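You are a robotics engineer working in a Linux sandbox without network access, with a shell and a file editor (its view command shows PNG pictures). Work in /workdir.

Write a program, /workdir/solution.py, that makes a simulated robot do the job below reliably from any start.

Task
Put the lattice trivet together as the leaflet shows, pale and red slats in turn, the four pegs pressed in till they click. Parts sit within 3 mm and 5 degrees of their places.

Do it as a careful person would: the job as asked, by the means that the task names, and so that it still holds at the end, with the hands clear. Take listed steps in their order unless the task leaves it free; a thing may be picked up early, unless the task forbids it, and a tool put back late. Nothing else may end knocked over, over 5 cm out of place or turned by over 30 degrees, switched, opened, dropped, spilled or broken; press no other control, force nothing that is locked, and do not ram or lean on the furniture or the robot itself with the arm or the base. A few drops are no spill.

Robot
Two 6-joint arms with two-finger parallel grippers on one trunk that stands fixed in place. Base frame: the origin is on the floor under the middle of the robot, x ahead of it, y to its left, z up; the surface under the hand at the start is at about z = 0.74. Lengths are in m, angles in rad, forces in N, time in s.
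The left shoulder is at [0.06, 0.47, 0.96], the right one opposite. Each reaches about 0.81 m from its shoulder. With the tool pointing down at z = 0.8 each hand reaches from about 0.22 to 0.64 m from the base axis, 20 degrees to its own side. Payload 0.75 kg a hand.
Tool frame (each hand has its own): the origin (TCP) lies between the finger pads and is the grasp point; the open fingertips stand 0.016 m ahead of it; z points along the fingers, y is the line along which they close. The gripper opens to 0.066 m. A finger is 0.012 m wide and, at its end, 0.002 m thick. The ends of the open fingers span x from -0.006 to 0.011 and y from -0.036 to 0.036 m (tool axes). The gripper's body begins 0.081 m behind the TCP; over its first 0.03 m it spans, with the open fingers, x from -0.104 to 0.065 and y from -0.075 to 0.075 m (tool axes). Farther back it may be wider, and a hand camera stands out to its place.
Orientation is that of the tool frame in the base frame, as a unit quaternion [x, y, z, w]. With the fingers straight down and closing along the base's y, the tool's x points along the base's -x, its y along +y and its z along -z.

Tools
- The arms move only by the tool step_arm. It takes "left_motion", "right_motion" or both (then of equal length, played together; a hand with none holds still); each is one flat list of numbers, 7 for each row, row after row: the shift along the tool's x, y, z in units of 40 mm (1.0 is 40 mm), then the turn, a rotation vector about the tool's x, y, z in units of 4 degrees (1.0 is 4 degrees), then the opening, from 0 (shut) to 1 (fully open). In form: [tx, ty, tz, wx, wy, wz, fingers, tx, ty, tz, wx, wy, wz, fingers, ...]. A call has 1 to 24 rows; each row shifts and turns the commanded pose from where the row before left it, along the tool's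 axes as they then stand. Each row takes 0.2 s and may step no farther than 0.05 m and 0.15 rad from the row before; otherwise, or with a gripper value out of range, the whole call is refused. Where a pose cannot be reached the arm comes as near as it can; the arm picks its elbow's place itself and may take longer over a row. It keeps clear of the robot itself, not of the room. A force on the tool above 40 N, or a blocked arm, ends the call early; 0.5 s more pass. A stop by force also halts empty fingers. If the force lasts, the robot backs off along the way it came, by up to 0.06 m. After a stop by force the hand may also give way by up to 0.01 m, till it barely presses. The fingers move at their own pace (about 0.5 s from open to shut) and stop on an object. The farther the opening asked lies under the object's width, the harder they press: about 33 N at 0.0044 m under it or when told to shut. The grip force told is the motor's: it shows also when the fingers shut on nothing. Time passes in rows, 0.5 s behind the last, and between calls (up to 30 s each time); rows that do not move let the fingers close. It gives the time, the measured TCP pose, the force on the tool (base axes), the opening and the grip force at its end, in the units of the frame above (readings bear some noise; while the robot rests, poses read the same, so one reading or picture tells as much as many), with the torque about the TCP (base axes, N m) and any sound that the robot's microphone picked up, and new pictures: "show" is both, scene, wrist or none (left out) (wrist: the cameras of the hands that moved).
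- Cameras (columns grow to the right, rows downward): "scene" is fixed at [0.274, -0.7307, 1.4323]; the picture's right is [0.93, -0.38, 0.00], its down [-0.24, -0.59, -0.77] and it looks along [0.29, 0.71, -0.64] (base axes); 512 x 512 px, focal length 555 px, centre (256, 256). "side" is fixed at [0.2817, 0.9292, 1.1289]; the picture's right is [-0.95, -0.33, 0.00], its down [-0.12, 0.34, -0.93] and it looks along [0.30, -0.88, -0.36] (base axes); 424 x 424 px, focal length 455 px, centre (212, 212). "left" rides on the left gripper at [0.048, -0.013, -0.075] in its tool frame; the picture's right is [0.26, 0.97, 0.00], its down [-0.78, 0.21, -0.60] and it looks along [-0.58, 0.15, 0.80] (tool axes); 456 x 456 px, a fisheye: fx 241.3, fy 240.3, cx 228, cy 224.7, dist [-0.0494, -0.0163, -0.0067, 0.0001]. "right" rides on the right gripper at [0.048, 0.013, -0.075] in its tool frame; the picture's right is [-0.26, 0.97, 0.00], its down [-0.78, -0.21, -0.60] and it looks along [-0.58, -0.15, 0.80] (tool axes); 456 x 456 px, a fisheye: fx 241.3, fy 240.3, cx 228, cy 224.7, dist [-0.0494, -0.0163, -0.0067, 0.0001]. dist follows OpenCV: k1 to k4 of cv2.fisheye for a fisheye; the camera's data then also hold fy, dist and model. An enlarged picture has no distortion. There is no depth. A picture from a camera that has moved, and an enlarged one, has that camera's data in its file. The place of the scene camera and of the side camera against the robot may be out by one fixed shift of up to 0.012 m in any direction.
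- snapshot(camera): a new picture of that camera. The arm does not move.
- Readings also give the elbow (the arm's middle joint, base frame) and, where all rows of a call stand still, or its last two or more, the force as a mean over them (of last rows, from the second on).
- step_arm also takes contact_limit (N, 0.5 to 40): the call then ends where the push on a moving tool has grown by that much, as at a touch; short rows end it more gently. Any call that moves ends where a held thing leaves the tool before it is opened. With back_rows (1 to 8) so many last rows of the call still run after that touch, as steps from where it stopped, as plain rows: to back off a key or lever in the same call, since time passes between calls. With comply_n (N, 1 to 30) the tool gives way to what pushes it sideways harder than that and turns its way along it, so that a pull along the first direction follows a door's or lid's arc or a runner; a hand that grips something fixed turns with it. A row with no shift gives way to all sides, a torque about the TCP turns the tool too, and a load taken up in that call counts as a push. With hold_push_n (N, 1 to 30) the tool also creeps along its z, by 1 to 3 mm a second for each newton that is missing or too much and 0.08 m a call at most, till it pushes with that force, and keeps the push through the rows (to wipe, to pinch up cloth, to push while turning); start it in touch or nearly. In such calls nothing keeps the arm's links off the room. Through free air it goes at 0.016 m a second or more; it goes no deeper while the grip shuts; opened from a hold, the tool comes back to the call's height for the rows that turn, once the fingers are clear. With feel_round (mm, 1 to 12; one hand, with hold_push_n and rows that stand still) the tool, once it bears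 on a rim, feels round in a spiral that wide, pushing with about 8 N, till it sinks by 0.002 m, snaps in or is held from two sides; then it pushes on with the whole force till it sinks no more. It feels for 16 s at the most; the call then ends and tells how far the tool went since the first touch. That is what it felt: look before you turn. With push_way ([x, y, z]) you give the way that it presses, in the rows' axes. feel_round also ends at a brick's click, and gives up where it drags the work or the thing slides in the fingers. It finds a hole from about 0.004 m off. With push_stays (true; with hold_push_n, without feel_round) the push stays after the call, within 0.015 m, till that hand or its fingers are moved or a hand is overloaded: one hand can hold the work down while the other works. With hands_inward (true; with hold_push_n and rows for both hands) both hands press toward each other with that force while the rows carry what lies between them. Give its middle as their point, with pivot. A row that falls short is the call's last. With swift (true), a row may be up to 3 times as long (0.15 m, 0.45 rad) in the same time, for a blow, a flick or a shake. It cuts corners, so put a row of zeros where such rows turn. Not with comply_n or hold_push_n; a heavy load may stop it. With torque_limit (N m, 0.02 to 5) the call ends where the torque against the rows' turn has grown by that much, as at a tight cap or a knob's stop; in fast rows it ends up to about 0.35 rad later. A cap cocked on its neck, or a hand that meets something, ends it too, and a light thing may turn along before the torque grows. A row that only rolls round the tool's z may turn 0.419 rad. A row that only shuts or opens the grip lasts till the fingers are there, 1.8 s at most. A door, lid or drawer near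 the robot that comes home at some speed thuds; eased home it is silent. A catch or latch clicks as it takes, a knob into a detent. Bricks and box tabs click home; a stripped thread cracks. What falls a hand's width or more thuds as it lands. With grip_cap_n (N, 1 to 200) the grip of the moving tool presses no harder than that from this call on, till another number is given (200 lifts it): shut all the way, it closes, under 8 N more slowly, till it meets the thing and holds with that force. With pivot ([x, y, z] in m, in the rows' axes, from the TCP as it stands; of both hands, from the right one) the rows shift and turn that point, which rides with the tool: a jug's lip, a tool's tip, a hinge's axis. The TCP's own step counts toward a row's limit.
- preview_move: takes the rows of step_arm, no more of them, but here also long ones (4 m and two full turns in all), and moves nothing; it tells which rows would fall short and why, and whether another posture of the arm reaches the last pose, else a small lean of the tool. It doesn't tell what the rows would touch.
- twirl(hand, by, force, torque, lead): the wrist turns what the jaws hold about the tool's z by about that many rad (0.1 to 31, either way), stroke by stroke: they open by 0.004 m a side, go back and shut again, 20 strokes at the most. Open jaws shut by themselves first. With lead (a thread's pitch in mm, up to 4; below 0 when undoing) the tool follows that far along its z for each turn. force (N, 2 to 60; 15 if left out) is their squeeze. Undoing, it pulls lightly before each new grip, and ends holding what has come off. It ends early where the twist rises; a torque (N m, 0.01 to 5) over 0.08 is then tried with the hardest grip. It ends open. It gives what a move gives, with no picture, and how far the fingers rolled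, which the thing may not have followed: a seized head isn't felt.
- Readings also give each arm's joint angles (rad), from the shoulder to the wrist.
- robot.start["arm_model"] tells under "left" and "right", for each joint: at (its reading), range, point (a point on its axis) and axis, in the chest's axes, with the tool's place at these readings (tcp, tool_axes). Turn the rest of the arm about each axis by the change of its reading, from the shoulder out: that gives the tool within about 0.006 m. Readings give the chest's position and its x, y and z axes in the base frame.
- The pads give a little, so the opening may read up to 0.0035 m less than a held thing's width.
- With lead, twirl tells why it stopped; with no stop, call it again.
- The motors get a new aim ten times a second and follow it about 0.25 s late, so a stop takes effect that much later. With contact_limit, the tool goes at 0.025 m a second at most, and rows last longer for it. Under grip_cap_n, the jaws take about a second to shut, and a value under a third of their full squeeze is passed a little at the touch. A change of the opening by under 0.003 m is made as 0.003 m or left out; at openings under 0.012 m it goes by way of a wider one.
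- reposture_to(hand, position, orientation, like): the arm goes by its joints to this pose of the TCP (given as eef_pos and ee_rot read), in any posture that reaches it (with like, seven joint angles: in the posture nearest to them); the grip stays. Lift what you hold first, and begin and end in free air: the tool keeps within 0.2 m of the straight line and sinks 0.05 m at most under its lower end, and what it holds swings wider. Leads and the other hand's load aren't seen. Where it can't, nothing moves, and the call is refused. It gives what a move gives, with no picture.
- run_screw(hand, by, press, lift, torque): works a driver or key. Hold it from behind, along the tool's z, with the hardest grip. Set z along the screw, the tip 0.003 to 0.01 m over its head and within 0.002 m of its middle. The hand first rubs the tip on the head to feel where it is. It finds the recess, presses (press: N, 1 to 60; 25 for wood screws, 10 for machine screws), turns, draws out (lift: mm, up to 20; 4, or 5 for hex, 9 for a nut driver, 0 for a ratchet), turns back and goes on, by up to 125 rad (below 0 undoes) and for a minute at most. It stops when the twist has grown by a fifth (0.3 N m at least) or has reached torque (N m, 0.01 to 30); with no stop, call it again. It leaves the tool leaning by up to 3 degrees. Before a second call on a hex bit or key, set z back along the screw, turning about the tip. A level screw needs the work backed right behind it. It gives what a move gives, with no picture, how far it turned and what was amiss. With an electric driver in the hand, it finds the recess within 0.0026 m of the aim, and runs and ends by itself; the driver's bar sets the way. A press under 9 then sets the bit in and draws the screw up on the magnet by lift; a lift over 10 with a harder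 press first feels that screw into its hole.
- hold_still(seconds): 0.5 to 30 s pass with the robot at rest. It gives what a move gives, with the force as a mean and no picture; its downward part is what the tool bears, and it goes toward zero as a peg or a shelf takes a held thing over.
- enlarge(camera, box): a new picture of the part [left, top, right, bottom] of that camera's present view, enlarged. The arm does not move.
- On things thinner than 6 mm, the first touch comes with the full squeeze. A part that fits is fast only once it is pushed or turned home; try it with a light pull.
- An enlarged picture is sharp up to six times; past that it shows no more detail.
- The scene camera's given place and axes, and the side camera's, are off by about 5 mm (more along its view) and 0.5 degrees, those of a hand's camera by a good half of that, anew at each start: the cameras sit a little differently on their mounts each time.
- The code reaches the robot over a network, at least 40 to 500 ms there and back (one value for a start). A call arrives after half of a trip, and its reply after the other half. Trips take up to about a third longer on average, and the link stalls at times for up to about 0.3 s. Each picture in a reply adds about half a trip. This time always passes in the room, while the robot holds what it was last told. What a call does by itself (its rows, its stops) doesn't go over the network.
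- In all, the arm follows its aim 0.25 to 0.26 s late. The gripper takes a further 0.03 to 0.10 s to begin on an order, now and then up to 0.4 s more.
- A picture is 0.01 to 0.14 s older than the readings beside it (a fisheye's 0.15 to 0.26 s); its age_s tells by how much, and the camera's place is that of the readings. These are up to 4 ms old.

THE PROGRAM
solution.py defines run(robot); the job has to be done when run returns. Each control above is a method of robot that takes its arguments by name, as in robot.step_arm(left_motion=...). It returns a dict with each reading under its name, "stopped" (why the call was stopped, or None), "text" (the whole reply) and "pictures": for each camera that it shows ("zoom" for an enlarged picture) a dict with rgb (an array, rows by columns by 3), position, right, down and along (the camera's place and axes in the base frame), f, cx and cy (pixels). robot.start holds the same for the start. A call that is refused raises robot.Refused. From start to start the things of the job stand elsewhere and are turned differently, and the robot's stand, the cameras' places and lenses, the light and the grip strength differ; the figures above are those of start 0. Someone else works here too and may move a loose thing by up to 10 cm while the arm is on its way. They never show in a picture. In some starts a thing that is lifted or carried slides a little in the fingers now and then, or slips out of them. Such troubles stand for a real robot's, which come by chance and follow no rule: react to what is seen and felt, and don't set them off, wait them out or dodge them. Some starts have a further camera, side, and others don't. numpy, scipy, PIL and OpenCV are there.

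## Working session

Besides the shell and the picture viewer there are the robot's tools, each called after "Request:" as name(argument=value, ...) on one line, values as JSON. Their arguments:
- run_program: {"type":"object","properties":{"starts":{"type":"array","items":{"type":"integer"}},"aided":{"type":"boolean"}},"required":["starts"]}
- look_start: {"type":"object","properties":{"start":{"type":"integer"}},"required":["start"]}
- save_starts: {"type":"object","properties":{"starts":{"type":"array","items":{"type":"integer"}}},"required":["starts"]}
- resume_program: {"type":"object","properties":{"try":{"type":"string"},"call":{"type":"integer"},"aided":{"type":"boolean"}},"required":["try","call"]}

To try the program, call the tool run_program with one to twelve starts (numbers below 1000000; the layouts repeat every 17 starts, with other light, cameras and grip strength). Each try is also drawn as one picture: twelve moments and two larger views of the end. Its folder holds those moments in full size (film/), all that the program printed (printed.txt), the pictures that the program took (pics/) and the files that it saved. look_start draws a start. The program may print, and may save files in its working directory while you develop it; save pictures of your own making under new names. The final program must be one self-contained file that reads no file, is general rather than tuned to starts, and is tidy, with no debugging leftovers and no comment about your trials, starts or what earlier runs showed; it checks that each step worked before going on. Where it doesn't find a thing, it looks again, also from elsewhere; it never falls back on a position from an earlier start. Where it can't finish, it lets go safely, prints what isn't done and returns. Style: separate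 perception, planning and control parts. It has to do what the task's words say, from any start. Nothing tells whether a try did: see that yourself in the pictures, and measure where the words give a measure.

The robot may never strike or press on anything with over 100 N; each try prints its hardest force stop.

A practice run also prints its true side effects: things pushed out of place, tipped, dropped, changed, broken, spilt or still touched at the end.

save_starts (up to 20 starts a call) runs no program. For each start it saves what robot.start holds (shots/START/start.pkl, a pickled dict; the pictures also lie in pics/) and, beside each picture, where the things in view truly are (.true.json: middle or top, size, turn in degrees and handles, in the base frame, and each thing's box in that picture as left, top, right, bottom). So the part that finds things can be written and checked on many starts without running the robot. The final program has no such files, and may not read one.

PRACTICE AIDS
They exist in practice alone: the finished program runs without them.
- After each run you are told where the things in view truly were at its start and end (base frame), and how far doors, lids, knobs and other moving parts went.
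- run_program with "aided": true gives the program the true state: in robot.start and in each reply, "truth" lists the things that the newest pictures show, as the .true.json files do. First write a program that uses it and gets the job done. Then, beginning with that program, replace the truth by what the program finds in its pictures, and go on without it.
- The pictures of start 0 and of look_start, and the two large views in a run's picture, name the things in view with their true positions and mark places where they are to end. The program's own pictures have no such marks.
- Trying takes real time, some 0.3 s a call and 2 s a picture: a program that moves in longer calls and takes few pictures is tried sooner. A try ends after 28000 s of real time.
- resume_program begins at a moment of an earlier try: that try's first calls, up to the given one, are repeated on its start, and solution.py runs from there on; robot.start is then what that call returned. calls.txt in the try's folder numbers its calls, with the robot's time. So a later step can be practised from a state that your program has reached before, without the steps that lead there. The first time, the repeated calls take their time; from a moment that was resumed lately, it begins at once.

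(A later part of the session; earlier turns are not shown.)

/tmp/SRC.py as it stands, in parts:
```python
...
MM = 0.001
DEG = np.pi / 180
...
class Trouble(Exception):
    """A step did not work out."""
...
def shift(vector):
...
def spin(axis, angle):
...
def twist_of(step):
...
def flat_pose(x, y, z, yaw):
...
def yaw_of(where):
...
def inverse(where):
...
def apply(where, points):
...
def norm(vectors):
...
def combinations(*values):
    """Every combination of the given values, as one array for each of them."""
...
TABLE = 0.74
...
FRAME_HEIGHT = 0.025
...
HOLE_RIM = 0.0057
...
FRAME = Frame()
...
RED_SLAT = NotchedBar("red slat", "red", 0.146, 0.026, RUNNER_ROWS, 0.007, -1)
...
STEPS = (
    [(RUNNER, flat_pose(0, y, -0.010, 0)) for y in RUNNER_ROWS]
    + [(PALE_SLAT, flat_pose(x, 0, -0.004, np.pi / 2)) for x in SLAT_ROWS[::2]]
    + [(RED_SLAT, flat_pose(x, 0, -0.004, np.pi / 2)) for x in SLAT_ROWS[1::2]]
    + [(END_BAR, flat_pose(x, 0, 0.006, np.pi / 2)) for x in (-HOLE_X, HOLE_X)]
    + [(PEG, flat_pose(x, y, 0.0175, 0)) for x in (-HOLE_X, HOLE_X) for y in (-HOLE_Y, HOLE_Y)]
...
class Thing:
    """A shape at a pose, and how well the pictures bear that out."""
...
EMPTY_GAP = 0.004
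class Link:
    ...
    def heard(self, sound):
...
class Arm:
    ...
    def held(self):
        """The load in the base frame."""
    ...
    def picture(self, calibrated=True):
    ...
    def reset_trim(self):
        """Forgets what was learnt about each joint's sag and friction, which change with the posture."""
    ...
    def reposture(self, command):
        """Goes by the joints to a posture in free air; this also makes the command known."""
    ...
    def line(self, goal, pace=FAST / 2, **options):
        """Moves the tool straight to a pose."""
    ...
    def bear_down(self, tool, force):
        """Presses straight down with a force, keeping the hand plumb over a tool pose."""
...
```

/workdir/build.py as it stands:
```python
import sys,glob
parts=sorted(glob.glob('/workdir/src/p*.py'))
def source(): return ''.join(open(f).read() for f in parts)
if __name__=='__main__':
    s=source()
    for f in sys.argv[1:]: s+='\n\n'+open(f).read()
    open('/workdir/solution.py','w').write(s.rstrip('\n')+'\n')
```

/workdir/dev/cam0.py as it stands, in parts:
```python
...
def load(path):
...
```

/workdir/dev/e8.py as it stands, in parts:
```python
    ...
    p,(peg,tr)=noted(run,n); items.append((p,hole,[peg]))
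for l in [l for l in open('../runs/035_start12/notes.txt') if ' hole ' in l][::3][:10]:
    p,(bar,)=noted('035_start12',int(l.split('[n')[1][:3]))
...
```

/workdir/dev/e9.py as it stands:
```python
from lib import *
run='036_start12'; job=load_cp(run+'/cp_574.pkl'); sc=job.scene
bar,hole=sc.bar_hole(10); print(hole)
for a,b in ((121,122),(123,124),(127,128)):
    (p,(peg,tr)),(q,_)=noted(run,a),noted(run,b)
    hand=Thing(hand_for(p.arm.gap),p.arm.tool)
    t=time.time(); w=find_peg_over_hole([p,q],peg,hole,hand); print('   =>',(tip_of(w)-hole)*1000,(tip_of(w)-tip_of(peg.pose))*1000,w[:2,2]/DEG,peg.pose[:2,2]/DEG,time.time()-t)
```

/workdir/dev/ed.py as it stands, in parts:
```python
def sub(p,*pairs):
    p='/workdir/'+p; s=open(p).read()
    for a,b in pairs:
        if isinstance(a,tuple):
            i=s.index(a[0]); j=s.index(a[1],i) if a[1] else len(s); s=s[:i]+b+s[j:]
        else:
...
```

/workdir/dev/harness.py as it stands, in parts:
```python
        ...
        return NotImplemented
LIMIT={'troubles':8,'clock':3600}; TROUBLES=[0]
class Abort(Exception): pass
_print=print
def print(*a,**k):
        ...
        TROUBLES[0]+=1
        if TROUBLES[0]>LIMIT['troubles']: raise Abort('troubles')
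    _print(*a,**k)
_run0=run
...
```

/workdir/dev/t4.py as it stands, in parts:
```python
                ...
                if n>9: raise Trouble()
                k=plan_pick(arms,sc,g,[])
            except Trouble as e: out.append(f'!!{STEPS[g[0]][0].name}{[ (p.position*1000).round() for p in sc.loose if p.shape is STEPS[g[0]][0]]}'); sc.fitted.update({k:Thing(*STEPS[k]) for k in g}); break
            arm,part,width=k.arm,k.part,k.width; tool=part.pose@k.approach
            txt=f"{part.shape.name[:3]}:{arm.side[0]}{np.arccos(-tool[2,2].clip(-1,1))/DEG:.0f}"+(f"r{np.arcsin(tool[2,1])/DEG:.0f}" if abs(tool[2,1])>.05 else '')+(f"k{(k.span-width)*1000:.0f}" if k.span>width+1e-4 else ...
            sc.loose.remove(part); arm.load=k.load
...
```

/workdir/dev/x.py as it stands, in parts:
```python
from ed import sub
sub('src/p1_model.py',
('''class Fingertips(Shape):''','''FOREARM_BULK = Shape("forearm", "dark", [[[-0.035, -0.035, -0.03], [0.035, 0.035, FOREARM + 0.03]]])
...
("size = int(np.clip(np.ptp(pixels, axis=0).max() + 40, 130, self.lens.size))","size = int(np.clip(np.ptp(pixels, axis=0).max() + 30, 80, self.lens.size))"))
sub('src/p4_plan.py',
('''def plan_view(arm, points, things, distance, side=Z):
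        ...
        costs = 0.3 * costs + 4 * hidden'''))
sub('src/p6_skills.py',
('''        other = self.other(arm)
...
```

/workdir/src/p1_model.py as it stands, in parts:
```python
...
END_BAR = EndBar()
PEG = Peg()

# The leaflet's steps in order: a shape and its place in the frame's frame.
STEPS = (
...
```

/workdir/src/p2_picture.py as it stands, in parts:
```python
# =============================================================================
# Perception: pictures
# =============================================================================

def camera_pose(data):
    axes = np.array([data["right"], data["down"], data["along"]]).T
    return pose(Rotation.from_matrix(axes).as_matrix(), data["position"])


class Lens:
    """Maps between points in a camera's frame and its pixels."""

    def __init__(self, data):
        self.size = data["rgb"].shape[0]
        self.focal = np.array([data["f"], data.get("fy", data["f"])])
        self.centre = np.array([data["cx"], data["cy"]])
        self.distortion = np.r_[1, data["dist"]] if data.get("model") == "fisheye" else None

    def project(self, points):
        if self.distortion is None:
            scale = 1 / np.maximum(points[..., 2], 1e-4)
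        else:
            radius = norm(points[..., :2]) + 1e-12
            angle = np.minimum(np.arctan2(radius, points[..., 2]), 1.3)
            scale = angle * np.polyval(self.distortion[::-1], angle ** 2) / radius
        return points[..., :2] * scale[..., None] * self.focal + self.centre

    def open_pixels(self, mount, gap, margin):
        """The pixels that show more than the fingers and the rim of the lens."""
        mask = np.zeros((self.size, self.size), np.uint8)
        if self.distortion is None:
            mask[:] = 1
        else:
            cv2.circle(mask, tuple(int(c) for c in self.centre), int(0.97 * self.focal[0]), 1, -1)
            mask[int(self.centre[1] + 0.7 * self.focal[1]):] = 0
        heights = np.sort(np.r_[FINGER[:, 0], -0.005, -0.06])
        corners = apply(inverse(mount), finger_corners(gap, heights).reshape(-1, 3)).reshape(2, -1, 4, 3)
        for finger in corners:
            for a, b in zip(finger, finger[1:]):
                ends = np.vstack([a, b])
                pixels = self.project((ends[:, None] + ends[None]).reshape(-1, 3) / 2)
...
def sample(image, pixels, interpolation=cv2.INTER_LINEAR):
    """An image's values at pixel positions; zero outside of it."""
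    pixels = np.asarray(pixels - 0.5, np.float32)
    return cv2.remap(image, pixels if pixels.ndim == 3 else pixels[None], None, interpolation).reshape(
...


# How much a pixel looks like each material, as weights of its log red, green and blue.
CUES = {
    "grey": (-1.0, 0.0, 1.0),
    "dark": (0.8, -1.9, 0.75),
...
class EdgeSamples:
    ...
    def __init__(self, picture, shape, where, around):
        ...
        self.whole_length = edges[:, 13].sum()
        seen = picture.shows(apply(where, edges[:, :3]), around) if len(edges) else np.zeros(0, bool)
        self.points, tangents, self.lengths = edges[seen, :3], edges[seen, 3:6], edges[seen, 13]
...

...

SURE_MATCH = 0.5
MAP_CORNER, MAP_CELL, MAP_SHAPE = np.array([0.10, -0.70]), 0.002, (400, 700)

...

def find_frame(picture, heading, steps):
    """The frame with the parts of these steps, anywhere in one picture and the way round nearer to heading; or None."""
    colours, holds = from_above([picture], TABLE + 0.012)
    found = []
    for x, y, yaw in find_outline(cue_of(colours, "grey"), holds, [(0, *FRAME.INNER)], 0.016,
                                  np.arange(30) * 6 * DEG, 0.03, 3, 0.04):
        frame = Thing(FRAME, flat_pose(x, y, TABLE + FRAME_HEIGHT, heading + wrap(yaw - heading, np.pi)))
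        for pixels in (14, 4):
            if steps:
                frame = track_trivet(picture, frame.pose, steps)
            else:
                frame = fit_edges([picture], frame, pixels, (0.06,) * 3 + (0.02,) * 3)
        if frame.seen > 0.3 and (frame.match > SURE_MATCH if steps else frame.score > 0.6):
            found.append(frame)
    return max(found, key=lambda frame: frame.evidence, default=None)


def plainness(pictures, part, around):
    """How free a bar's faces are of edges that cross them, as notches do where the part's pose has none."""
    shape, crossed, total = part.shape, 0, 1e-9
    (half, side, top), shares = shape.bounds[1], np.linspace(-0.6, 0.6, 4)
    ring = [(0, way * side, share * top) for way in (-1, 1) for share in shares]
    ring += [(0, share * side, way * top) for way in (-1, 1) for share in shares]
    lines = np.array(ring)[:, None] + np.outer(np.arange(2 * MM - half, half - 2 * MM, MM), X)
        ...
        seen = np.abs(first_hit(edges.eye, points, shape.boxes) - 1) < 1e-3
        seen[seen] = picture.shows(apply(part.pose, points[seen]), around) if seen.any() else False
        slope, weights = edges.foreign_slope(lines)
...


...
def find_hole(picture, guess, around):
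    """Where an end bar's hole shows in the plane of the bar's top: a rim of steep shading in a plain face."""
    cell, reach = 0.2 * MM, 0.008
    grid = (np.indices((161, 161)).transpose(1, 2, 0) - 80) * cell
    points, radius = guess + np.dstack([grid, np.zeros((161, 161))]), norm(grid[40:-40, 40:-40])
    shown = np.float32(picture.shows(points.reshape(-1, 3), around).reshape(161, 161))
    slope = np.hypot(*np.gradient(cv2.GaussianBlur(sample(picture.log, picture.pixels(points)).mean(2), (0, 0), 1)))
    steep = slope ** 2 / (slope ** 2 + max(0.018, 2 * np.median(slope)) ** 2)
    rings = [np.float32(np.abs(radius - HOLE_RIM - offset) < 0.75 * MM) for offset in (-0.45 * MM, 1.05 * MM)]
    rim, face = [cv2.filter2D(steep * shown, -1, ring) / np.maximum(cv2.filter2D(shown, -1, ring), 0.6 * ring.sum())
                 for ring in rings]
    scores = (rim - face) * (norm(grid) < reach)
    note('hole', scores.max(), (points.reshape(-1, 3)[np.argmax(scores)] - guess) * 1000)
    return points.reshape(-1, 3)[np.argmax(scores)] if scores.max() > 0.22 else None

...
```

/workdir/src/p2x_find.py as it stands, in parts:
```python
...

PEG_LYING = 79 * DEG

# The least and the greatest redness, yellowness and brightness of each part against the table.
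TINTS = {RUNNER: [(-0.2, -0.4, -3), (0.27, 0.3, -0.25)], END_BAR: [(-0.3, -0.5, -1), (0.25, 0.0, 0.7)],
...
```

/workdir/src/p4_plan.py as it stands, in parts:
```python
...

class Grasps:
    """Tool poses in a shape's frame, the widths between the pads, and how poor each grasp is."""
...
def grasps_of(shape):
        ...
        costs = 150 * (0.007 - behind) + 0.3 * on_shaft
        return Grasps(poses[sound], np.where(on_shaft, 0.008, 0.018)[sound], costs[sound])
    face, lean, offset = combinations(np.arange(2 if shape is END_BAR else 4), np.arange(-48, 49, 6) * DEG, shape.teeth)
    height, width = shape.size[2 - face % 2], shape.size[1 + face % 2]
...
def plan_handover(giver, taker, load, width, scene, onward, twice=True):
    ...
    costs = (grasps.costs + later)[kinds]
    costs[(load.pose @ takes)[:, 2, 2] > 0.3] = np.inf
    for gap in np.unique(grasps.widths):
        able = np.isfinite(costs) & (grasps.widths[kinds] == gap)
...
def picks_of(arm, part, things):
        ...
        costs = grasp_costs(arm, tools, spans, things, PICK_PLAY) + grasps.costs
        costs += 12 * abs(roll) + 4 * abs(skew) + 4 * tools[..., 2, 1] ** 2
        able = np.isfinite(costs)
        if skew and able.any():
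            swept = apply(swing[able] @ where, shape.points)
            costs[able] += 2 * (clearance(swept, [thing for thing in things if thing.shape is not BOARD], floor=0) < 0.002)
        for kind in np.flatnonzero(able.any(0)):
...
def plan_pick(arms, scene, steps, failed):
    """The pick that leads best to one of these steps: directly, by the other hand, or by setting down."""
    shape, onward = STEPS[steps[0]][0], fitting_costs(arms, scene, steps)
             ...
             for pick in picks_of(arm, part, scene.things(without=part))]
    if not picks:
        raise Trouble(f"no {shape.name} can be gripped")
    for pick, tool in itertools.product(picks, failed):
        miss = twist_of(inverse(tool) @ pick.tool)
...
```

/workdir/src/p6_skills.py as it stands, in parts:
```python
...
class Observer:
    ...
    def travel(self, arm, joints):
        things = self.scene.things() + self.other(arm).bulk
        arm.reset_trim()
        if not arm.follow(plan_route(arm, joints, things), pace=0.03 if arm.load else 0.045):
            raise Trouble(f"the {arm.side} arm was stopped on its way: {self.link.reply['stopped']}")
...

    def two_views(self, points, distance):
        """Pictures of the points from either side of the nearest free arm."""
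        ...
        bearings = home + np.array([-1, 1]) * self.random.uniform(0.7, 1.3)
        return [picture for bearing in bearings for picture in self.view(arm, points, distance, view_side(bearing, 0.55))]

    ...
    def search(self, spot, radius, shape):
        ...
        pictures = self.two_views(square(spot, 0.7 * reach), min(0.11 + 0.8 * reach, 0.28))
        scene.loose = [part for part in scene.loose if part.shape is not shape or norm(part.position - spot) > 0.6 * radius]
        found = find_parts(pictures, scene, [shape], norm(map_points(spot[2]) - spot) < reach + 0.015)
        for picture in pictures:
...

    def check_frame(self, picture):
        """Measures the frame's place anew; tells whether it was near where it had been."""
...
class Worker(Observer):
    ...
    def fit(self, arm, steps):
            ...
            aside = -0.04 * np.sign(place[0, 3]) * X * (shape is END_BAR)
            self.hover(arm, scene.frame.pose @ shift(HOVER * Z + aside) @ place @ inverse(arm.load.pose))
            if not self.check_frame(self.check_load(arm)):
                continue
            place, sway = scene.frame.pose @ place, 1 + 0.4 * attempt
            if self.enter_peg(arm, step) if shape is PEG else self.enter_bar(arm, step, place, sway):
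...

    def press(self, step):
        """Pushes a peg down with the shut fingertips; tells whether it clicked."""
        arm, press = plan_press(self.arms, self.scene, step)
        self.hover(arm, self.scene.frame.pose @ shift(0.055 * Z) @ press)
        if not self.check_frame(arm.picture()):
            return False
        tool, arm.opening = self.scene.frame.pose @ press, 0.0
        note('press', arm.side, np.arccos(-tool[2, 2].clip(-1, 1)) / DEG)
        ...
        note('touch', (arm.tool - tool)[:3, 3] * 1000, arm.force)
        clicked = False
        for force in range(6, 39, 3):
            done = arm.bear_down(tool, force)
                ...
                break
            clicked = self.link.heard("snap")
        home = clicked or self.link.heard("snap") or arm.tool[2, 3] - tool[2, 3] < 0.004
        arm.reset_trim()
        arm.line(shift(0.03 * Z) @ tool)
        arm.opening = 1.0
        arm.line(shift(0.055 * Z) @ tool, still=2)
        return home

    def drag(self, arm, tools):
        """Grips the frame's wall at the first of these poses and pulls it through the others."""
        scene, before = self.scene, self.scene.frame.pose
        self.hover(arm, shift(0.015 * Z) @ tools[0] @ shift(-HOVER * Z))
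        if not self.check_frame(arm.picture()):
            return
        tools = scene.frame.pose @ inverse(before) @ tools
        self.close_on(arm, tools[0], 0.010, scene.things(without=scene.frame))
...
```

View /workdir/pics/m.png

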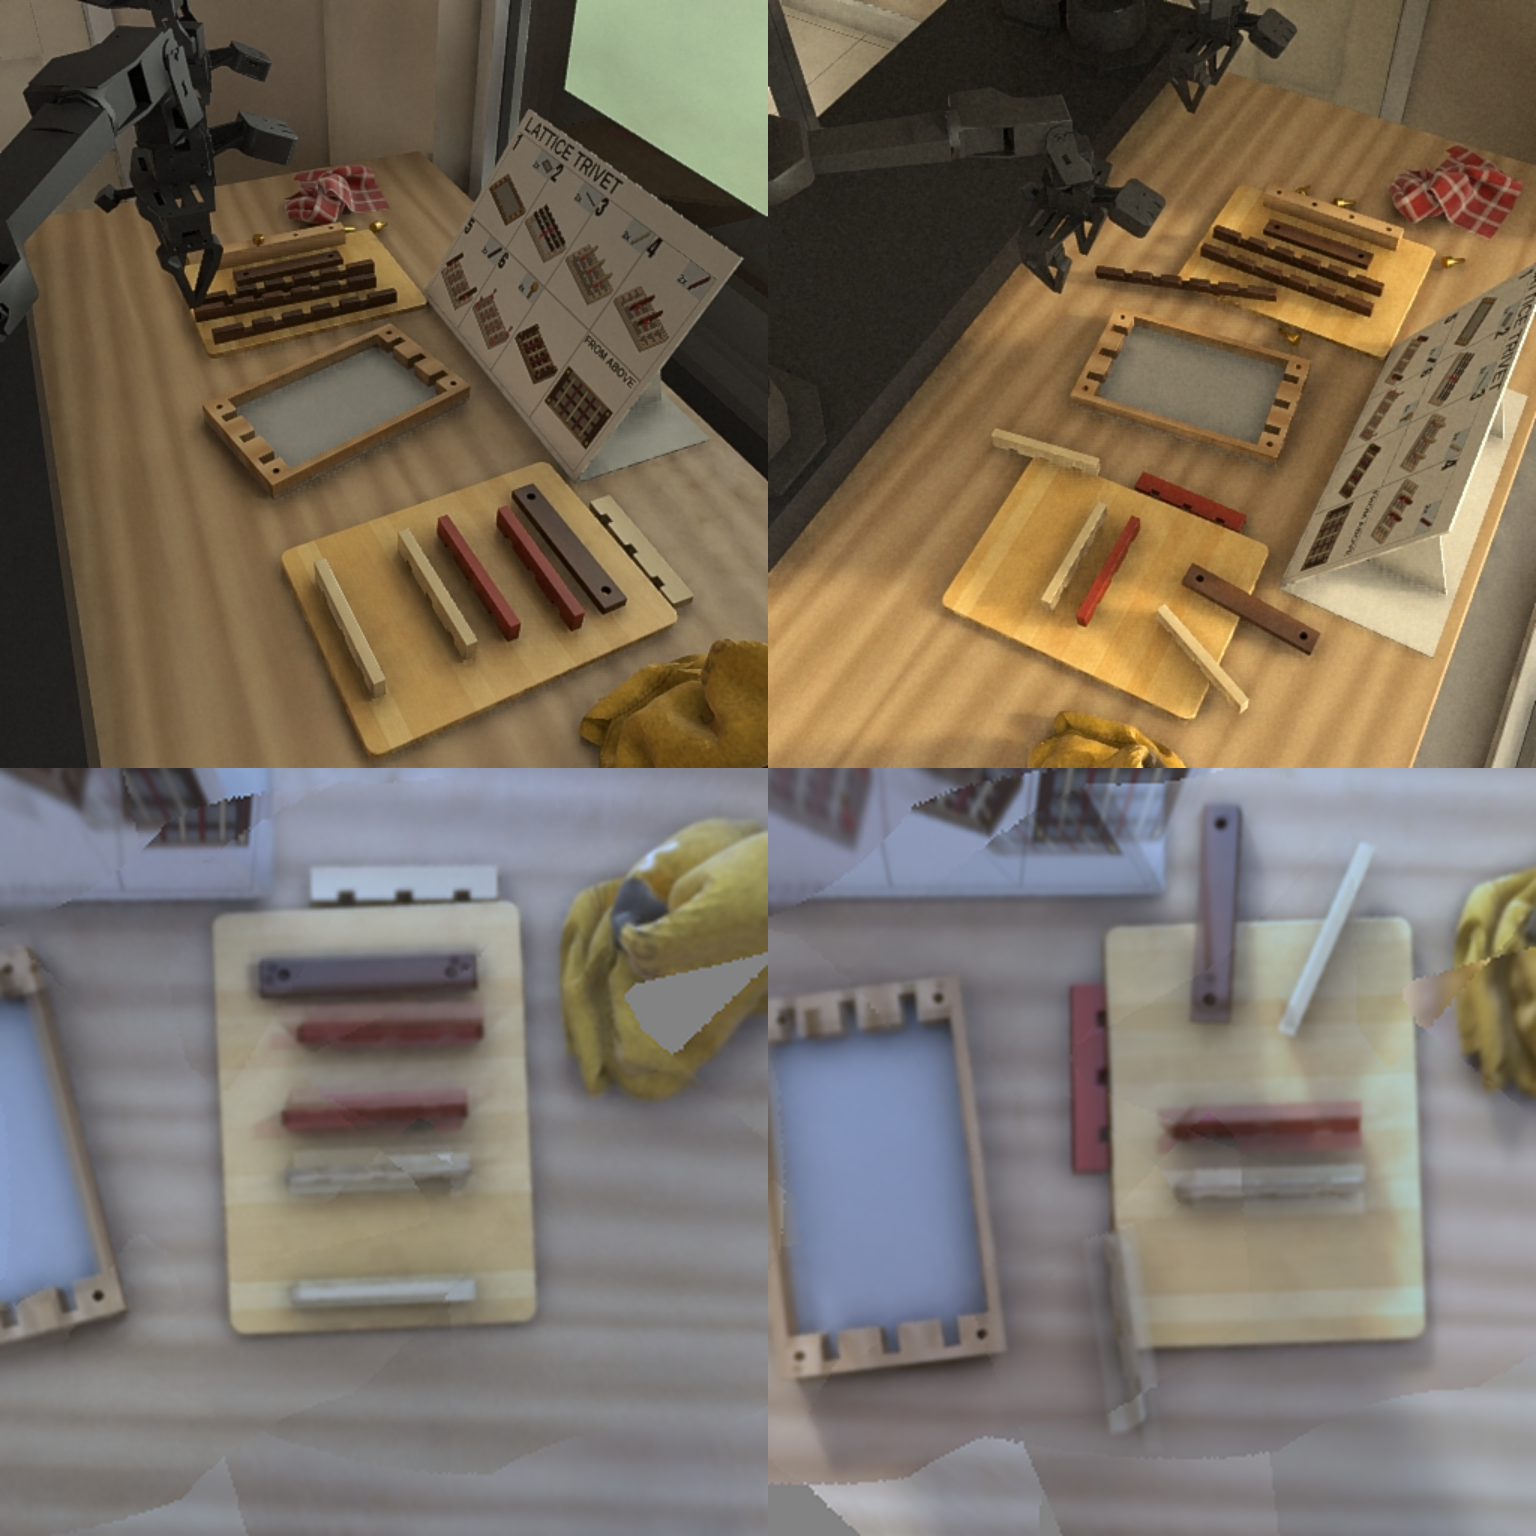

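```bash
cd /workdir/dev; python3 - <<'E'
from ed import sub
sub('src/p2_picture.py',
(("def find_frame(","def plainness("),'''def find_frame(picture, heading, steps):
    """The frame with the parts of these steps, anywhere in one picture and the way round nearer to heading; or None."""
    yaws, reds = heading + np.arange(-15, 15) * 6 * DEG, [STEPS[step][1] for step in steps if STEPS[step][0] is RED_SLAT]
    colours, holds = from_above([picture], TABLE + 0.012)
    places = find_outline(cue_of(colours, "grey"), holds, [(0, *FRAME.INNER)], 0.016, yaws, 0.03, 3, 0.04)
    if reds:
        colours, holds = from_above([picture], TABLE + 0.032)
        stripes = [(place[0, 3], *RED_SLAT.size[1::-1] / 2) for place in reds]
        places += find_outline(cue_of(colours, "red"), holds, stripes, 0.012, yaws, 0.03, 3, 0.02)
    found = []
    for x, y, yaw in places:
        frame = Thing(FRAME, flat_pose(x, y, TABLE + FRAME_HEIGHT, yaw))
        for pixels in (14, 4):
            if steps:
                frame = track_trivet(picture, frame.pose, steps)
            else:
                frame = fit_edges([picture], frame, pixels, (0.06,) * 3 + (0.02,) * 3)
        if frame.seen > 0.3 and (frame.match > SURE_MATCH if steps else frame.score > 0.6):
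            found.append(frame)
    return max(found, key=lambda frame: frame.evidence, default=None)


'''),
("""    cell, reach = 0.2 * MM, 0.008
    grid = (np.indices((161, 161)).transpose(1, 2, 0) - 80) * cell
    points, radius = guess + np.dstack([grid, np.zeros((161, 161))]), norm(grid[40:-40, 40:-40])
    shown = np.float32(picture.shows(points.reshape(-1, 3), around).reshape(161, 161))
""","""    offsets = np.stack(combinations(*[np.arange(-100, 101) * 0.2 * MM] * 2, [0]), 1)
    points, distances = (guess + offsets).reshape(201, 201, 3), norm(offsets).reshape(201, 201)
    shown = np.float32(picture.shows(guess + offsets, around).reshape(201, 201))
"""),
("np.abs(radius - HOLE_RIM - offset) < 0.75 * MM) for offset in (-0.45 * MM, 1.05 * MM)]","np.abs(distances[60:-60, 60:-60] - HOLE_RIM - more * MM) < 0.75 * MM) for more in (-0.45, 1.05)]"),
("(norm(grid) < reach)","(distances < 0.012)"),
("(points.reshape(-1, 3)[np.argmax(scores)] - guess) * 1000","offsets[np.argmax(scores)] * 1000"),
("return points.reshape(-1, 3)[np.argmax(scores)] if","return guess + offsets[np.argmax(scores)] if"),
("(guess + offsets).reshape(201, 201, 3), norm","guess + offsets.reshape(201, 201, 3), norm"))
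E
cat > e10.py <<'E'
from lib import *
ims=[]
L=[l for l in open('../runs/035_start12/notes.txt') if ' locate ' in l]; print(len(L))
for l in L[::2][:16]:
    n=int(l.split('[n')[1][:3]); p,_=noted('035_start12',n); st=pickle.load(open(f'../runs/035_start12/n{n:03d}.pkl','rb'))['fitted']
    t=time.time(); f=find_frame(p,-79*DEG,st)
    print(n,'None' in l,len(st),f and (f.position*1000,round(yaw_of(f.pose)/DEG),round(f.match,2),round(f.seen,2)),round(time.time()-t,1))
    im=draw(p,[f] if f else []); cv2.putText(im,str(n),(10,40),0,1.2,(255,255,255),2); ims.append(im)
mont(ims,6,scale=.6)
E
python3 e10.py; python3 e9.py | grep '=>'
```

```text
14
233 True 10 (array([301.42, -60.24, 764.98]), -79, np.float64(0.64), np.float64(0.89)) 19.6
235 True 10 (array([301.61, -59.13, 765.01]), -79, np.float64(0.66), np.float64(0.46)) 18.0
237 True 10 None 14.7
239 True 10 (array([301.59, -59.22, 764.24]), -79, np.float64(0.67), np.float64(0.58)) 16.1
241 True 10 None 15.2
364 False 11 (array([342.83, -92.7 , 765.18]), -76, np.float64(0.62), np.float64(0.89)) 19.6
374 True 11 (array([343.45, -92.05, 764.7 ]), -76, np.float64(0.63), np.float64(0.84)) 19.3Traceback (most recent call last):
  File "/workdir/dev/e9.py", line 7, in <module>
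    t=time.time(); w=find_peg_over_hole([p,q],peg,hole,hand); print('   =>',(tip_of(w)-hole)*1000,(tip_of(w)-tip_of(peg.pose))*1000,w[:2,2]/DEG,peg.pose[:2,2]/DEG,time.time()-t)
                     ~~~~~~~~~~~~~~~~~~^^^^^^^^^^^^^^^^^^^^^
  File "/tmp/SRC.py", line 923, in find_peg_over_hole
    found = find_hole(picture, hole, [seen, hand])
  File "/tmp/SRC.py", line 903, in find_hole
    shown = np.float32(picture.shows(guess + offsets, around).reshape(201, 201))
                       ~~~~~~~~~~~~~^^^^^^^^^^^^^^^^^^^^^^^^^
  File "/tmp/SRC.py", line 613, in shows
    seen, eye = sample(self.usable, self.pixels(points), cv2.INTER_NEAREST) > 0, self.pose[None, :3, 3]
                ~~~~~~^^^^^^^^^^^^^^^^^^^^^^^^^^^^^^^^^^^^^^^^^^^^^^^^^^^^^
  File "/tmp/SRC.py", line 562, in sample
    return cv2.remap(image, pixels if pixels.ndim == 3 else pixels[None], None, interpolation).reshape(
           ~~~~~~~~~^^^^^^^^^^^^^^^^^^^^^^^^^^^^^^^^^^^^^^^^^^^^^^^^^^^^^^^^^^^^^^^^^^^^^^^^^^
cv2.error: OpenCV(4.12.0) /io/opencv/modules/imgproc/src/imgwarp.cpp:1713: error: (-215:Assertion failed) dst.cols < SHRT_MAX && dst.rows < SHRT_MAX && src.cols < SHRT_MAX && src.rows < SHRT_MAX in function 'remap'
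```

View /workdir/pics/m.png

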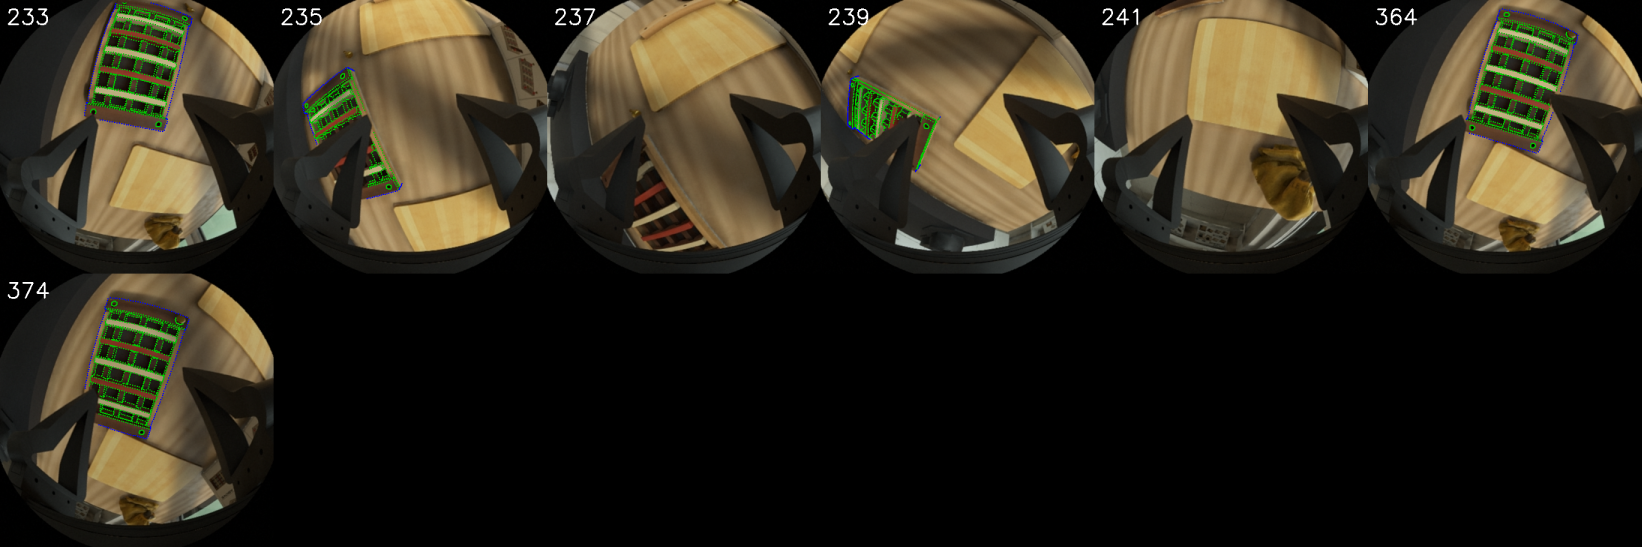

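```bash
cd /workdir/dev; python3 - <<'E'
from ed import sub
sub('src/p2_picture.py',
(("""    pixels = np.asarray(pixels - 0.5, np.float32)""","\n\n# How much a pixel"),"""    count, width = pixels.size // 2, 256
    places = np.resize(np.float32(pixels - 0.5), (count // width + 1, width, 2))
    return cv2.remap(image, places, None, interpolation).reshape(-1, *image.shape[2:])[:count].reshape(
        pixels.shape[:-1] + image.shape[2:])
"""),
("""        places += find_outline(cue_of(colours, "red"), holds, stripes, 0.012, yaws, 0.03, 3, 0.02)
""","""        places = find_outline(cue_of(colours, "red"), holds, stripes, 0.012, yaws, 0.03, 3, 0.02) + places
"""),
("""            found.append(frame)
    return max(found""","""            found.append(frame)
            if frame.match > 0.6:
                break
    return max(found"""),
("""    seen = picture.shows(apply(where, edges[:, :3]), around) if len(edges) else np.zeros(0, bool)""","""    seen = picture.shows(apply(where, edges[:, :3]), around)"""),
(""" around) if seen.any() else False""",""" around)"""))

sub('src/p2x_find.py',("PEG_LYING = 79 * DEG\n\n",""))
sub('src/p1_model.py',("PEG = Peg()\n","PEG = Peg()\nPEG_LYING = 79 * DEG\n"))

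sub('src/p4_plan.py',
("""        return Grasps(poses[sound], np.where(on_shaft, 0.008, 0.018)[sound], costs[sound])
""","""        way, lean = combinations((-1, 1), np.arange(-54, 55, 12) * DEG)
        lengthwise = shift(-0.013 * Z) @ spin(Y, -PEG_LYING) @ spin(Z, way * np.pi / 2) @ pinch(lean, 0 * lean)
        return Grasps(np.vstack([poses[sound], lengthwise]),
                      np.r_[np.where(on_shaft, 0.008, 0.018)[sound], np.full(len(lean), PEG.size[2])],
                      np.r_[costs[sound], np.full(len(lean), LENGTHWISE_COST)])
"""),
("""class Grasps:""","""LENGTHWISE_COST = 3.0


class Grasps:"""),
("""        costs += 12 * abs(roll) + 4 * abs(skew) + 4 * tools[..., 2, 1] ** 2
""","""        costs += 12 * abs(roll) + 4 * abs(skew) + 4 * tools[..., 2, 1] ** 2
        if skew:
            reach = np.abs(grasps.poses[:, :3] @ np.r_[FINGERTIP, 1])[:, 0] + grasps.widths / 2 * np.abs(np.tan(skew))
            costs[:, grasps.widths > 0.03 if shape is PEG else reach > shape.size[0] / 2 - 0.007] = np.inf
"""),
("""    costs[(load.pose @ takes)[:, 2, 2] > 0.3] = np.inf
""","""    costs[((load.pose @ takes)[:, 2, 2] > 0.3) | (np.maximum(width, grasps.widths[kinds]) > 0.03)] = np.inf
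"""))

sub('src/p6_skills.py',
("""norm(part.position - spot) > 0.6 * radius]""","""norm((part.position - spot)[:2]) > 0.6 * radius]"""),
("""        scene.loose = [part for part in scene.loose if part.shape is not shape or""","""        scene.loose = [part for part in scene.loose
                       if part.shape is not shape or"""),
(("    def check_frame(self","\n\n# ====="),'''    def hover_at_frame(self, arm, tool):
        """Hovers at a pose in the frame's frame, and measures from there the load and the frame's place."""
        scene = self.scene
        for first in (True, False):
            before = scene.frame.pose
            self.hover(arm, before @ tool)
            picture = self.check_load(arm) if arm.load else arm.picture()
            seen = track_trivet(picture, before, scene.fitted, [arm.held] if arm.load else [])
            note('frame', seen.match, seen.seen, twist_of(inverse(before) @ seen.pose) * 1000, picture=picture, things=[seen])
            if seen.match > FAIR_MATCH:
                scene.frame.pose = seen.pose
                return
            if first:
                self.locate_frame()
                if norm(twist_of(inverse(before) @ scene.frame.pose) * [0, 0, 0.15, 1, 1, 0]) > 0.02:
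                    raise Trouble("the frame has been moved")

    def look_at_seat(self, step):
        """The part that lies in a step's place, in the frame's frame; None if none does in repeated looks."""
        scene, (shape, place) = self.scene, STEPS[step]
        where, others = scene.frame.pose @ place, [other for other in scene.fitted if other != step]
        around = scene.things(fitted=False) + [Thing(STEPS[other][0], scene.frame.pose @ STEPS[other][1]) for other in others]
        pictures = []
        for slant in (0.9, 0.7) if shape is PEG else (0.55, 0.7):
            for picture in self.two_views(apply(where, shape.points), 0.1 + 0.45 * shape.size[0], slant):
                trivet = track_trivet(picture, scene.frame.pose, others, [Thing(shape, where)])
                note('align', trivet.match, trivet.seen, twist_of(inverse(scene.frame.pose) @ trivet.pose) * 1000)
                if trivet.match > FAIR_MATCH:
                    picture.align(trivet, scene.frame.pose)
                pictures.append(picture)
            seen = fit_seated(pictures, shape, where, around)
            for picture in pictures[-2:]:
                note('seat', step, seen.match, seen.seen, twist_of(inverse(where) @ seen.pose) * 1000, picture=picture, things=[seen])
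            if seen.match > 0.35 and norm(seen.points - apply(where, shape.points)).max() < 0.0045:
                return Thing(shape, inverse(scene.frame.pose) @ seen.pose)
        return None
'''),
("def two_views(self, points, distance):","def two_views(self, points, distance, slant=0.55):"),
("view_side(bearing, 0.55))]","view_side(bearing, slant))]"),
("""            self.hover(arm, scene.frame.pose @ shift(HOVER * Z + aside) @ place @ inverse(arm.load.pose))
            if not self.check_frame(self.check_load(arm)):
                continue
""","""            self.hover_at_frame(arm, shift(HOVER * Z + aside) @ place @ inverse(arm.load.pose))
"""),
(("    def press(self","        tool, arm.opening"),'''    def press(self, step):
        """Pushes a peg down with the shut fingertips; tells whether it clicked, and how proud they stayed."""
        arm, press = plan_press(self.arms, self.scene, step)
        self.hover_at_frame(arm, shift(0.055 * Z) @ press)
'''),
(("        clicked = False\n","        arm.reset_trim()\n        arm.line(shift(0.03"),'''        clicked = self.link.heard("snap")
        for force in range(6, 42, 3):
            seated = clicked
            done = arm.bear_down(tool, force)
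            note('push', force, twist_of(inverse(tool) @ arm.tool)[:3] * 1000, (arm.tool - tool)[:3, 3] * 1000, arm.force)
            clicked, proud = clicked or self.link.heard("snap"), arm.tool[2, 3] - tool[2, 3]
            if seated or not done or arm.force[2] > 33 or proud < -0.005:
                break
'''),
("        return home\n","        return clicked, proud\n"),
("""        self.hover(arm, shift(0.015 * Z) @ tools[0] @ shift(-HOVER * Z))
        if not self.check_frame(arm.picture()):
            return
""","""        self.hover_at_frame(arm, inverse(before) @ shift(0.015 * Z) @ tools[0] @ shift(-HOVER * Z))
"""))
sub('src/p2_picture.py',("SURE_MATCH = 0.5\n","FAIR_MATCH, SURE_MATCH = 0.42, 0.5\n"))

open('/workdir/src/p7_job.py','w').write('''# =============================================================================
# The job
# =============================================================================

SETBACKS = (Trouble, ValueError, LookupError, cv2.error)


class Job:
    """Works through the leaflet, and sorts out what goes wrong on the way."""

    def __init__(self, robot):
        self.worker = Worker(robot)
        self.scene, self.arms = self.worker.scene, self.worker.arms
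        self.pressed, self.failed_picks, self.doubt = set(), [], None

    def open_steps(self, steps=range(len(STEPS))):
        return [step for step in steps
                if step not in self.scene.fitted or (STEPS[step][0] is PEG and step not in self.pressed)]

    def get_ready(self):
        """Calibrates the arms on the empty frame, and finds what lies on the table."""
        for arm in self.arms:
            arm.reposture(rest_posture(arm))
        self.worker.locate_frame()
        self.worker.calibrate(views=5)
        self.worker.survey()
        for _ in range(2):
            if any(map(self.scene.missing, KINDS)):
                self.worker.survey()

    def bring_frame_near(self):
        """Drags the frame to where the arms can do the open steps best."""
        scene, stay = self.scene, self.worker.stay
        for _ in range(5):
            room = room_map(scene.table, [TRUNK] + scene.fixtures + scene.loose)
            plans = plan_drags(self.arms, scene.frame.pose, [STEPS[step] for step in self.open_steps()], room)
            strokes = (plan_stroke(self.arms, strokes[0], scene) if strokes else () for _, strokes in plans)
            stroke = next(stroke for stroke in strokes if stroke is not None)
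            note('drags', plans[0][0], len(plans[0][1]), bool(stroke))
            if not stroke:
                break
            self.worker.drag(*stroke)
        if self.worker.stay > stay and not scene.fitted:
            self.worker.calibrate(views=3)

    def choose_pick(self, steps):
        """The best pick for these steps, of a part that is known well enough."""
        scene, shape = self.scene, STEPS[steps[0]][0]
        for _ in range(6):
            parts = [part for part in scene.loose if part.shape is shape]
            if not parts:
                self.worker.survey([shape])
                if not any(part.shape is shape for part in scene.loose):
                    break
                continue
            pick = plan_pick(self.arms, scene, steps, self.failed_picks)
            if pick and (shape is not PEG or pick.part.inspected):
                return pick
            part = pick.part if pick else min(parts, key=lambda part: part.inspected)
            if part.inspected:
                part.inspected = False
                raise Trouble(f"the {shape.name} can't be gripped where it lies")
            self.worker.search(part.position, 0.045, shape)
        raise Trouble(f"no {shape.name} can be made out")

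    def confirm(self, step):
        """Counts a step's part as fitted only if it is seen to lie in its place."""
        self.doubt = (self.scene.frame.pose @ STEPS[step][1])[:3, 3]
        part = self.worker.look_at_seat(step)
        if not part:
            del self.scene.fitted[step]
            raise Trouble(f"the {STEPS[step][0].name} does not lie in its place")
        self.scene.fitted[step], self.doubt = part, None

    def fit_one(self, steps):
        """Takes a part to the place of one of these steps."""
        worker, pick = self.worker, self.choose_pick(steps)
        arm, self.doubt = pick.arm, pick.part.position
        note('PICK', pick.part.shape.name, arm.side, pick.part.position * 1000, pick.cost, pick.width, pick.span, np.arccos(-pick.tool[2, 2].clip(-1, 1)) / DEG, pick.load.position * 1000)
        self.failed_picks.append(pick.tool)
        worker.pick(pick)
        for _ in range(3):
            if not np.isfinite(plan_fitting(arm, self.scene, steps)[0]):
                arm = worker.hand_over(arm, steps)
        step = worker.fit(arm, steps)
        self.failed_picks.pop()
        self.doubt = None
        if STEPS[step][0] is not PEG:
            self.confirm(step)

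    def press_home(self, step):
        """Presses a standing peg till it clicks; one that won't go down counts as loose again."""
        scene = self.scene
        for _ in range(2):
            clicked, proud = self.worker.press(step)
            if clicked or proud < 0.005:
                if not clicked:
                    self.confirm(step)
                self.pressed.add(step)
                bar = scene.bar_hole(step)[0]
                if any(scene.bar_hole(other)[0] == bar for other in self.open_steps()):
                    scene.fitted[bar] = self.worker.look_at_seat(bar) or scene.fitted[bar]
                return
        scene.loose.append(Thing(PEG, shift((proud - 0.0015) * Z) @ scene.frame.pose @ scene.fitted.pop(step).pose))
        scene.loose[-1].inspected = True
        raise Trouble("the peg does not click in")

    def free_hands(self):
        """Sets down what the hands hold; notes where a part may lie that is no longer known."""
        for arm in self.arms:
            if arm.load and arm.gap < EMPTY_GAP:
                self.doubt, arm.load = arm.held.position, None
            if arm.load:
                self.doubt = self.worker.set_down(arm)
            if arm.opening < 1:
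                self.worker.let_go(arm, arm.gap)

    def recover(self, shape):
        """Gets the hands free and the scene right again after a trouble."""
        self.free_hands()
        if self.doubt is not None:
            spot, self.doubt = self.doubt, None
            self.worker.search(spot, 0.05, shape)
            if self.scene.missing(shape):
                self.worker.search(spot, 0.14, shape)

    def complete(self, group):
        """Does a group of like steps."""
        shape, troubled = STEPS[group[0]][0], group[0] == 0
        for _ in range(6 * len(group)):
            steps = self.open_steps(group)
            if not steps:
                return
            try:
                if troubled:
                    self.recover(shape)
                    self.bring_frame_near()
                troubled = False
                checkpoint(self, steps)
                standing = [step for step in steps if step in self.scene.fitted]
                if standing:
                    self.press_home(standing[0])
                else:
                    self.fit_one(steps)
            except SETBACKS as trouble:
                note('TROUBLE', trouble, '' if isinstance(trouble, Trouble) else traceback.format_exc())
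                print(f"Trying again: {trouble}.")
                troubled = True
        if self.open_steps(group):
            raise Trouble(f"too many tries with the {shape.name}s")

    def finish(self):
        self.free_hands()
        for arm in self.arms:
            self.worker.rest(arm)


def persist(action, tries=3):
    """Runs an action, again after a setback; tells whether it got through."""
    for _ in range(tries):
        try:
            action()
            return True
        except SETBACKS as trouble:
            note('TROUBLE', trouble, '' if isinstance(trouble, Trouble) else traceback.format_exc())
            print(f"Setback: {trouble}.")
    return False


def run(robot):
    job = Job(robot)
    if persist(job.get_ready):
        for group in GROUPS:
            if not persist(functools.partial(job.complete, group), tries=1):
                break
    persist(job.finish)
    left = [STEPS[step][0].name for step in job.open_steps()]
    print("Not done: " + ", ".join(left) + "." if left else "The trivet is put together.")
''')
sub('src/p4_plan.py',('''    if not picks:
        raise Trouble(f"no {shape.name} can be gripped")
''','''    if not picks:
        return None
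'''),("directly, by the other hand, or by setting down.","directly, by the other hand or by setting down; or None."))
sub('dev/t4.py',("k=plan_pick(arms,sc,g,[])","k=plan_pick(arms,sc,g,[])\n                if k is None: raise Trouble()"),("('s' if width==.008 else '')","('s' if width==.008 else 'L' if width>.03 else '')"))
sub('dev/harness.py',("""        if TROUBLES[0]>LIMIT['troubles']: raise Abort('troubles')
""","""        LAST.append(a[0])
        if TROUBLES[0]>LIMIT['troubles'] or (len(LAST)>=LIMIT['same'] and len(set(LAST[-LIMIT['same']:]))==1) or CLOCK[0]>LIMIT['clock']: _print(*a); raise Abort('troubles')
"""),("LIMIT={'troubles':8,'clock':3600}; TROUBLES=[0]","LIMIT={'troubles':8,'clock':2400,'same':3}; TROUBLES=[0]; LAST=[]"))
E
python3 e9.py | grep '=>'; (python3 t4.py 0 1 2 3 4 5 6 7 8 > /tmp/a.txt 2>&1 & python3 t4.py 9 10 11 12 13 14 15 16 > /tmp/b.txt 2>&1; wait); cat /tmp/a.txt /tmp/b.txt | sed 's/array//g' | cut -c1-330
```

```text
   => [-0.89 -0.97 10.12] [-0.11 -1.4  -0.94] [-0.83 -1.38] [ 0.12 -0.25] 0.5231728553771973
   => [ 1.93 -1.81  5.36] [-0.33 -1.26 -0.86] [-1.1 -0.9] [-0.39  0.17] 0.5034830570220947
   => [1.35 0.34 3.81] [-0.04 -1.02 -0.36] [-1.31 -1.46] [-0.51 -0.13] 0.46611762046813965
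0 !!pale slat[([ 727., -320.,  746.])] end:r36k7[2.9]>36 peg:l0>0 peg:l11sH18>36 peg:l23H18>6 peg:l33L[3.9]D(0.44,0.26) peg:l25>54 14.8
1 peg:l0>0 peg:l19>60 peg:l16r15H18>6 peg:l20k14s[4.6]H18>42 14.1
2 peg:l19>60 peg:l6>6 peg:l23r-15H18>12 !!peg[([759., 479., 750.])] 9.6
3 red:r12H12>0 peg:l4>54 peg:l0>0 peg:l15r15H18>12 peg:l47k26[4.1]D(0.40,0.24) peg:l43>36 13.5
4 run:l20r16[5.9]>12 end:r30k7[3.1]>30(1.0) peg:l2>60 peg:l25>54 peg:l19>60 peg:l11H18>6 9.6
5 peg:l19>60 peg:l19>60 peg:l19s[2.0]H18>42 peg:l0D(0.48,0.46) peg:l54>54 10.3
6 run:l0H12>6 end:r48k7[2.9]>48 peg:l25>54 peg:l0>0 peg:l28k6s[3.0]H18>18 peg:l17s[4.0]H18>48 9.6
7 run:l42>42(1.3) !!red slat[([ 573., -254.,  746.])] peg:l19>60 peg:l28r-15>54 peg:l41H18>6 !!peg[([747., 296., 750.])] 6.4
8 end:r36k30[4.3]>36 peg:l37>42 peg:l28r15>54 peg:l29H18>6 !!peg[([675., 481., 750.])] 7.7
9 peg:l25>54 peg:l0>0 peg:l24r15>60(1.2) !!peg[([763., 389., 750.])] 5.3
10 peg:l25>54 peg:l19>60 peg:l1sH18>6 peg:l19r-15H18>6 18.7
11 pal:r6H12H12>24 end:r36k17[3.4]>36 peg:l19>60 peg:l34r-15>48 peg:l31>48 peg:l23H18>6 14.1
12 end:r36k7[2.5]>36 peg:l19>60 peg:l19>60 peg:l35H18>6 peg:l19r15H18>6 11.9
13 peg:l22>36 peg:l11H18>6 peg:l17sH18>36 peg:l19r-15k7[2.4]H18>6 15.9
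14 end:r36k17[3.7]>36 peg:l37>42 peg:l25>54 peg:l15r-15sH18>6 peg:l0D(0.48,0.46) peg:l48>48 11.9
15 pal:r24H12>6 red:r30k7[2.0]>30 end:r42k7[2.8]>42 peg:l49>30 peg:l0>0 peg:l24r-15>60 peg:l41k16[3.7]H18>6 9.2
16 run:l0H12>6 end:r36k7[2.5]>36 peg:l19>60 peg:l37>42 peg:l19>60 peg:l30sH18>24 7.6
```

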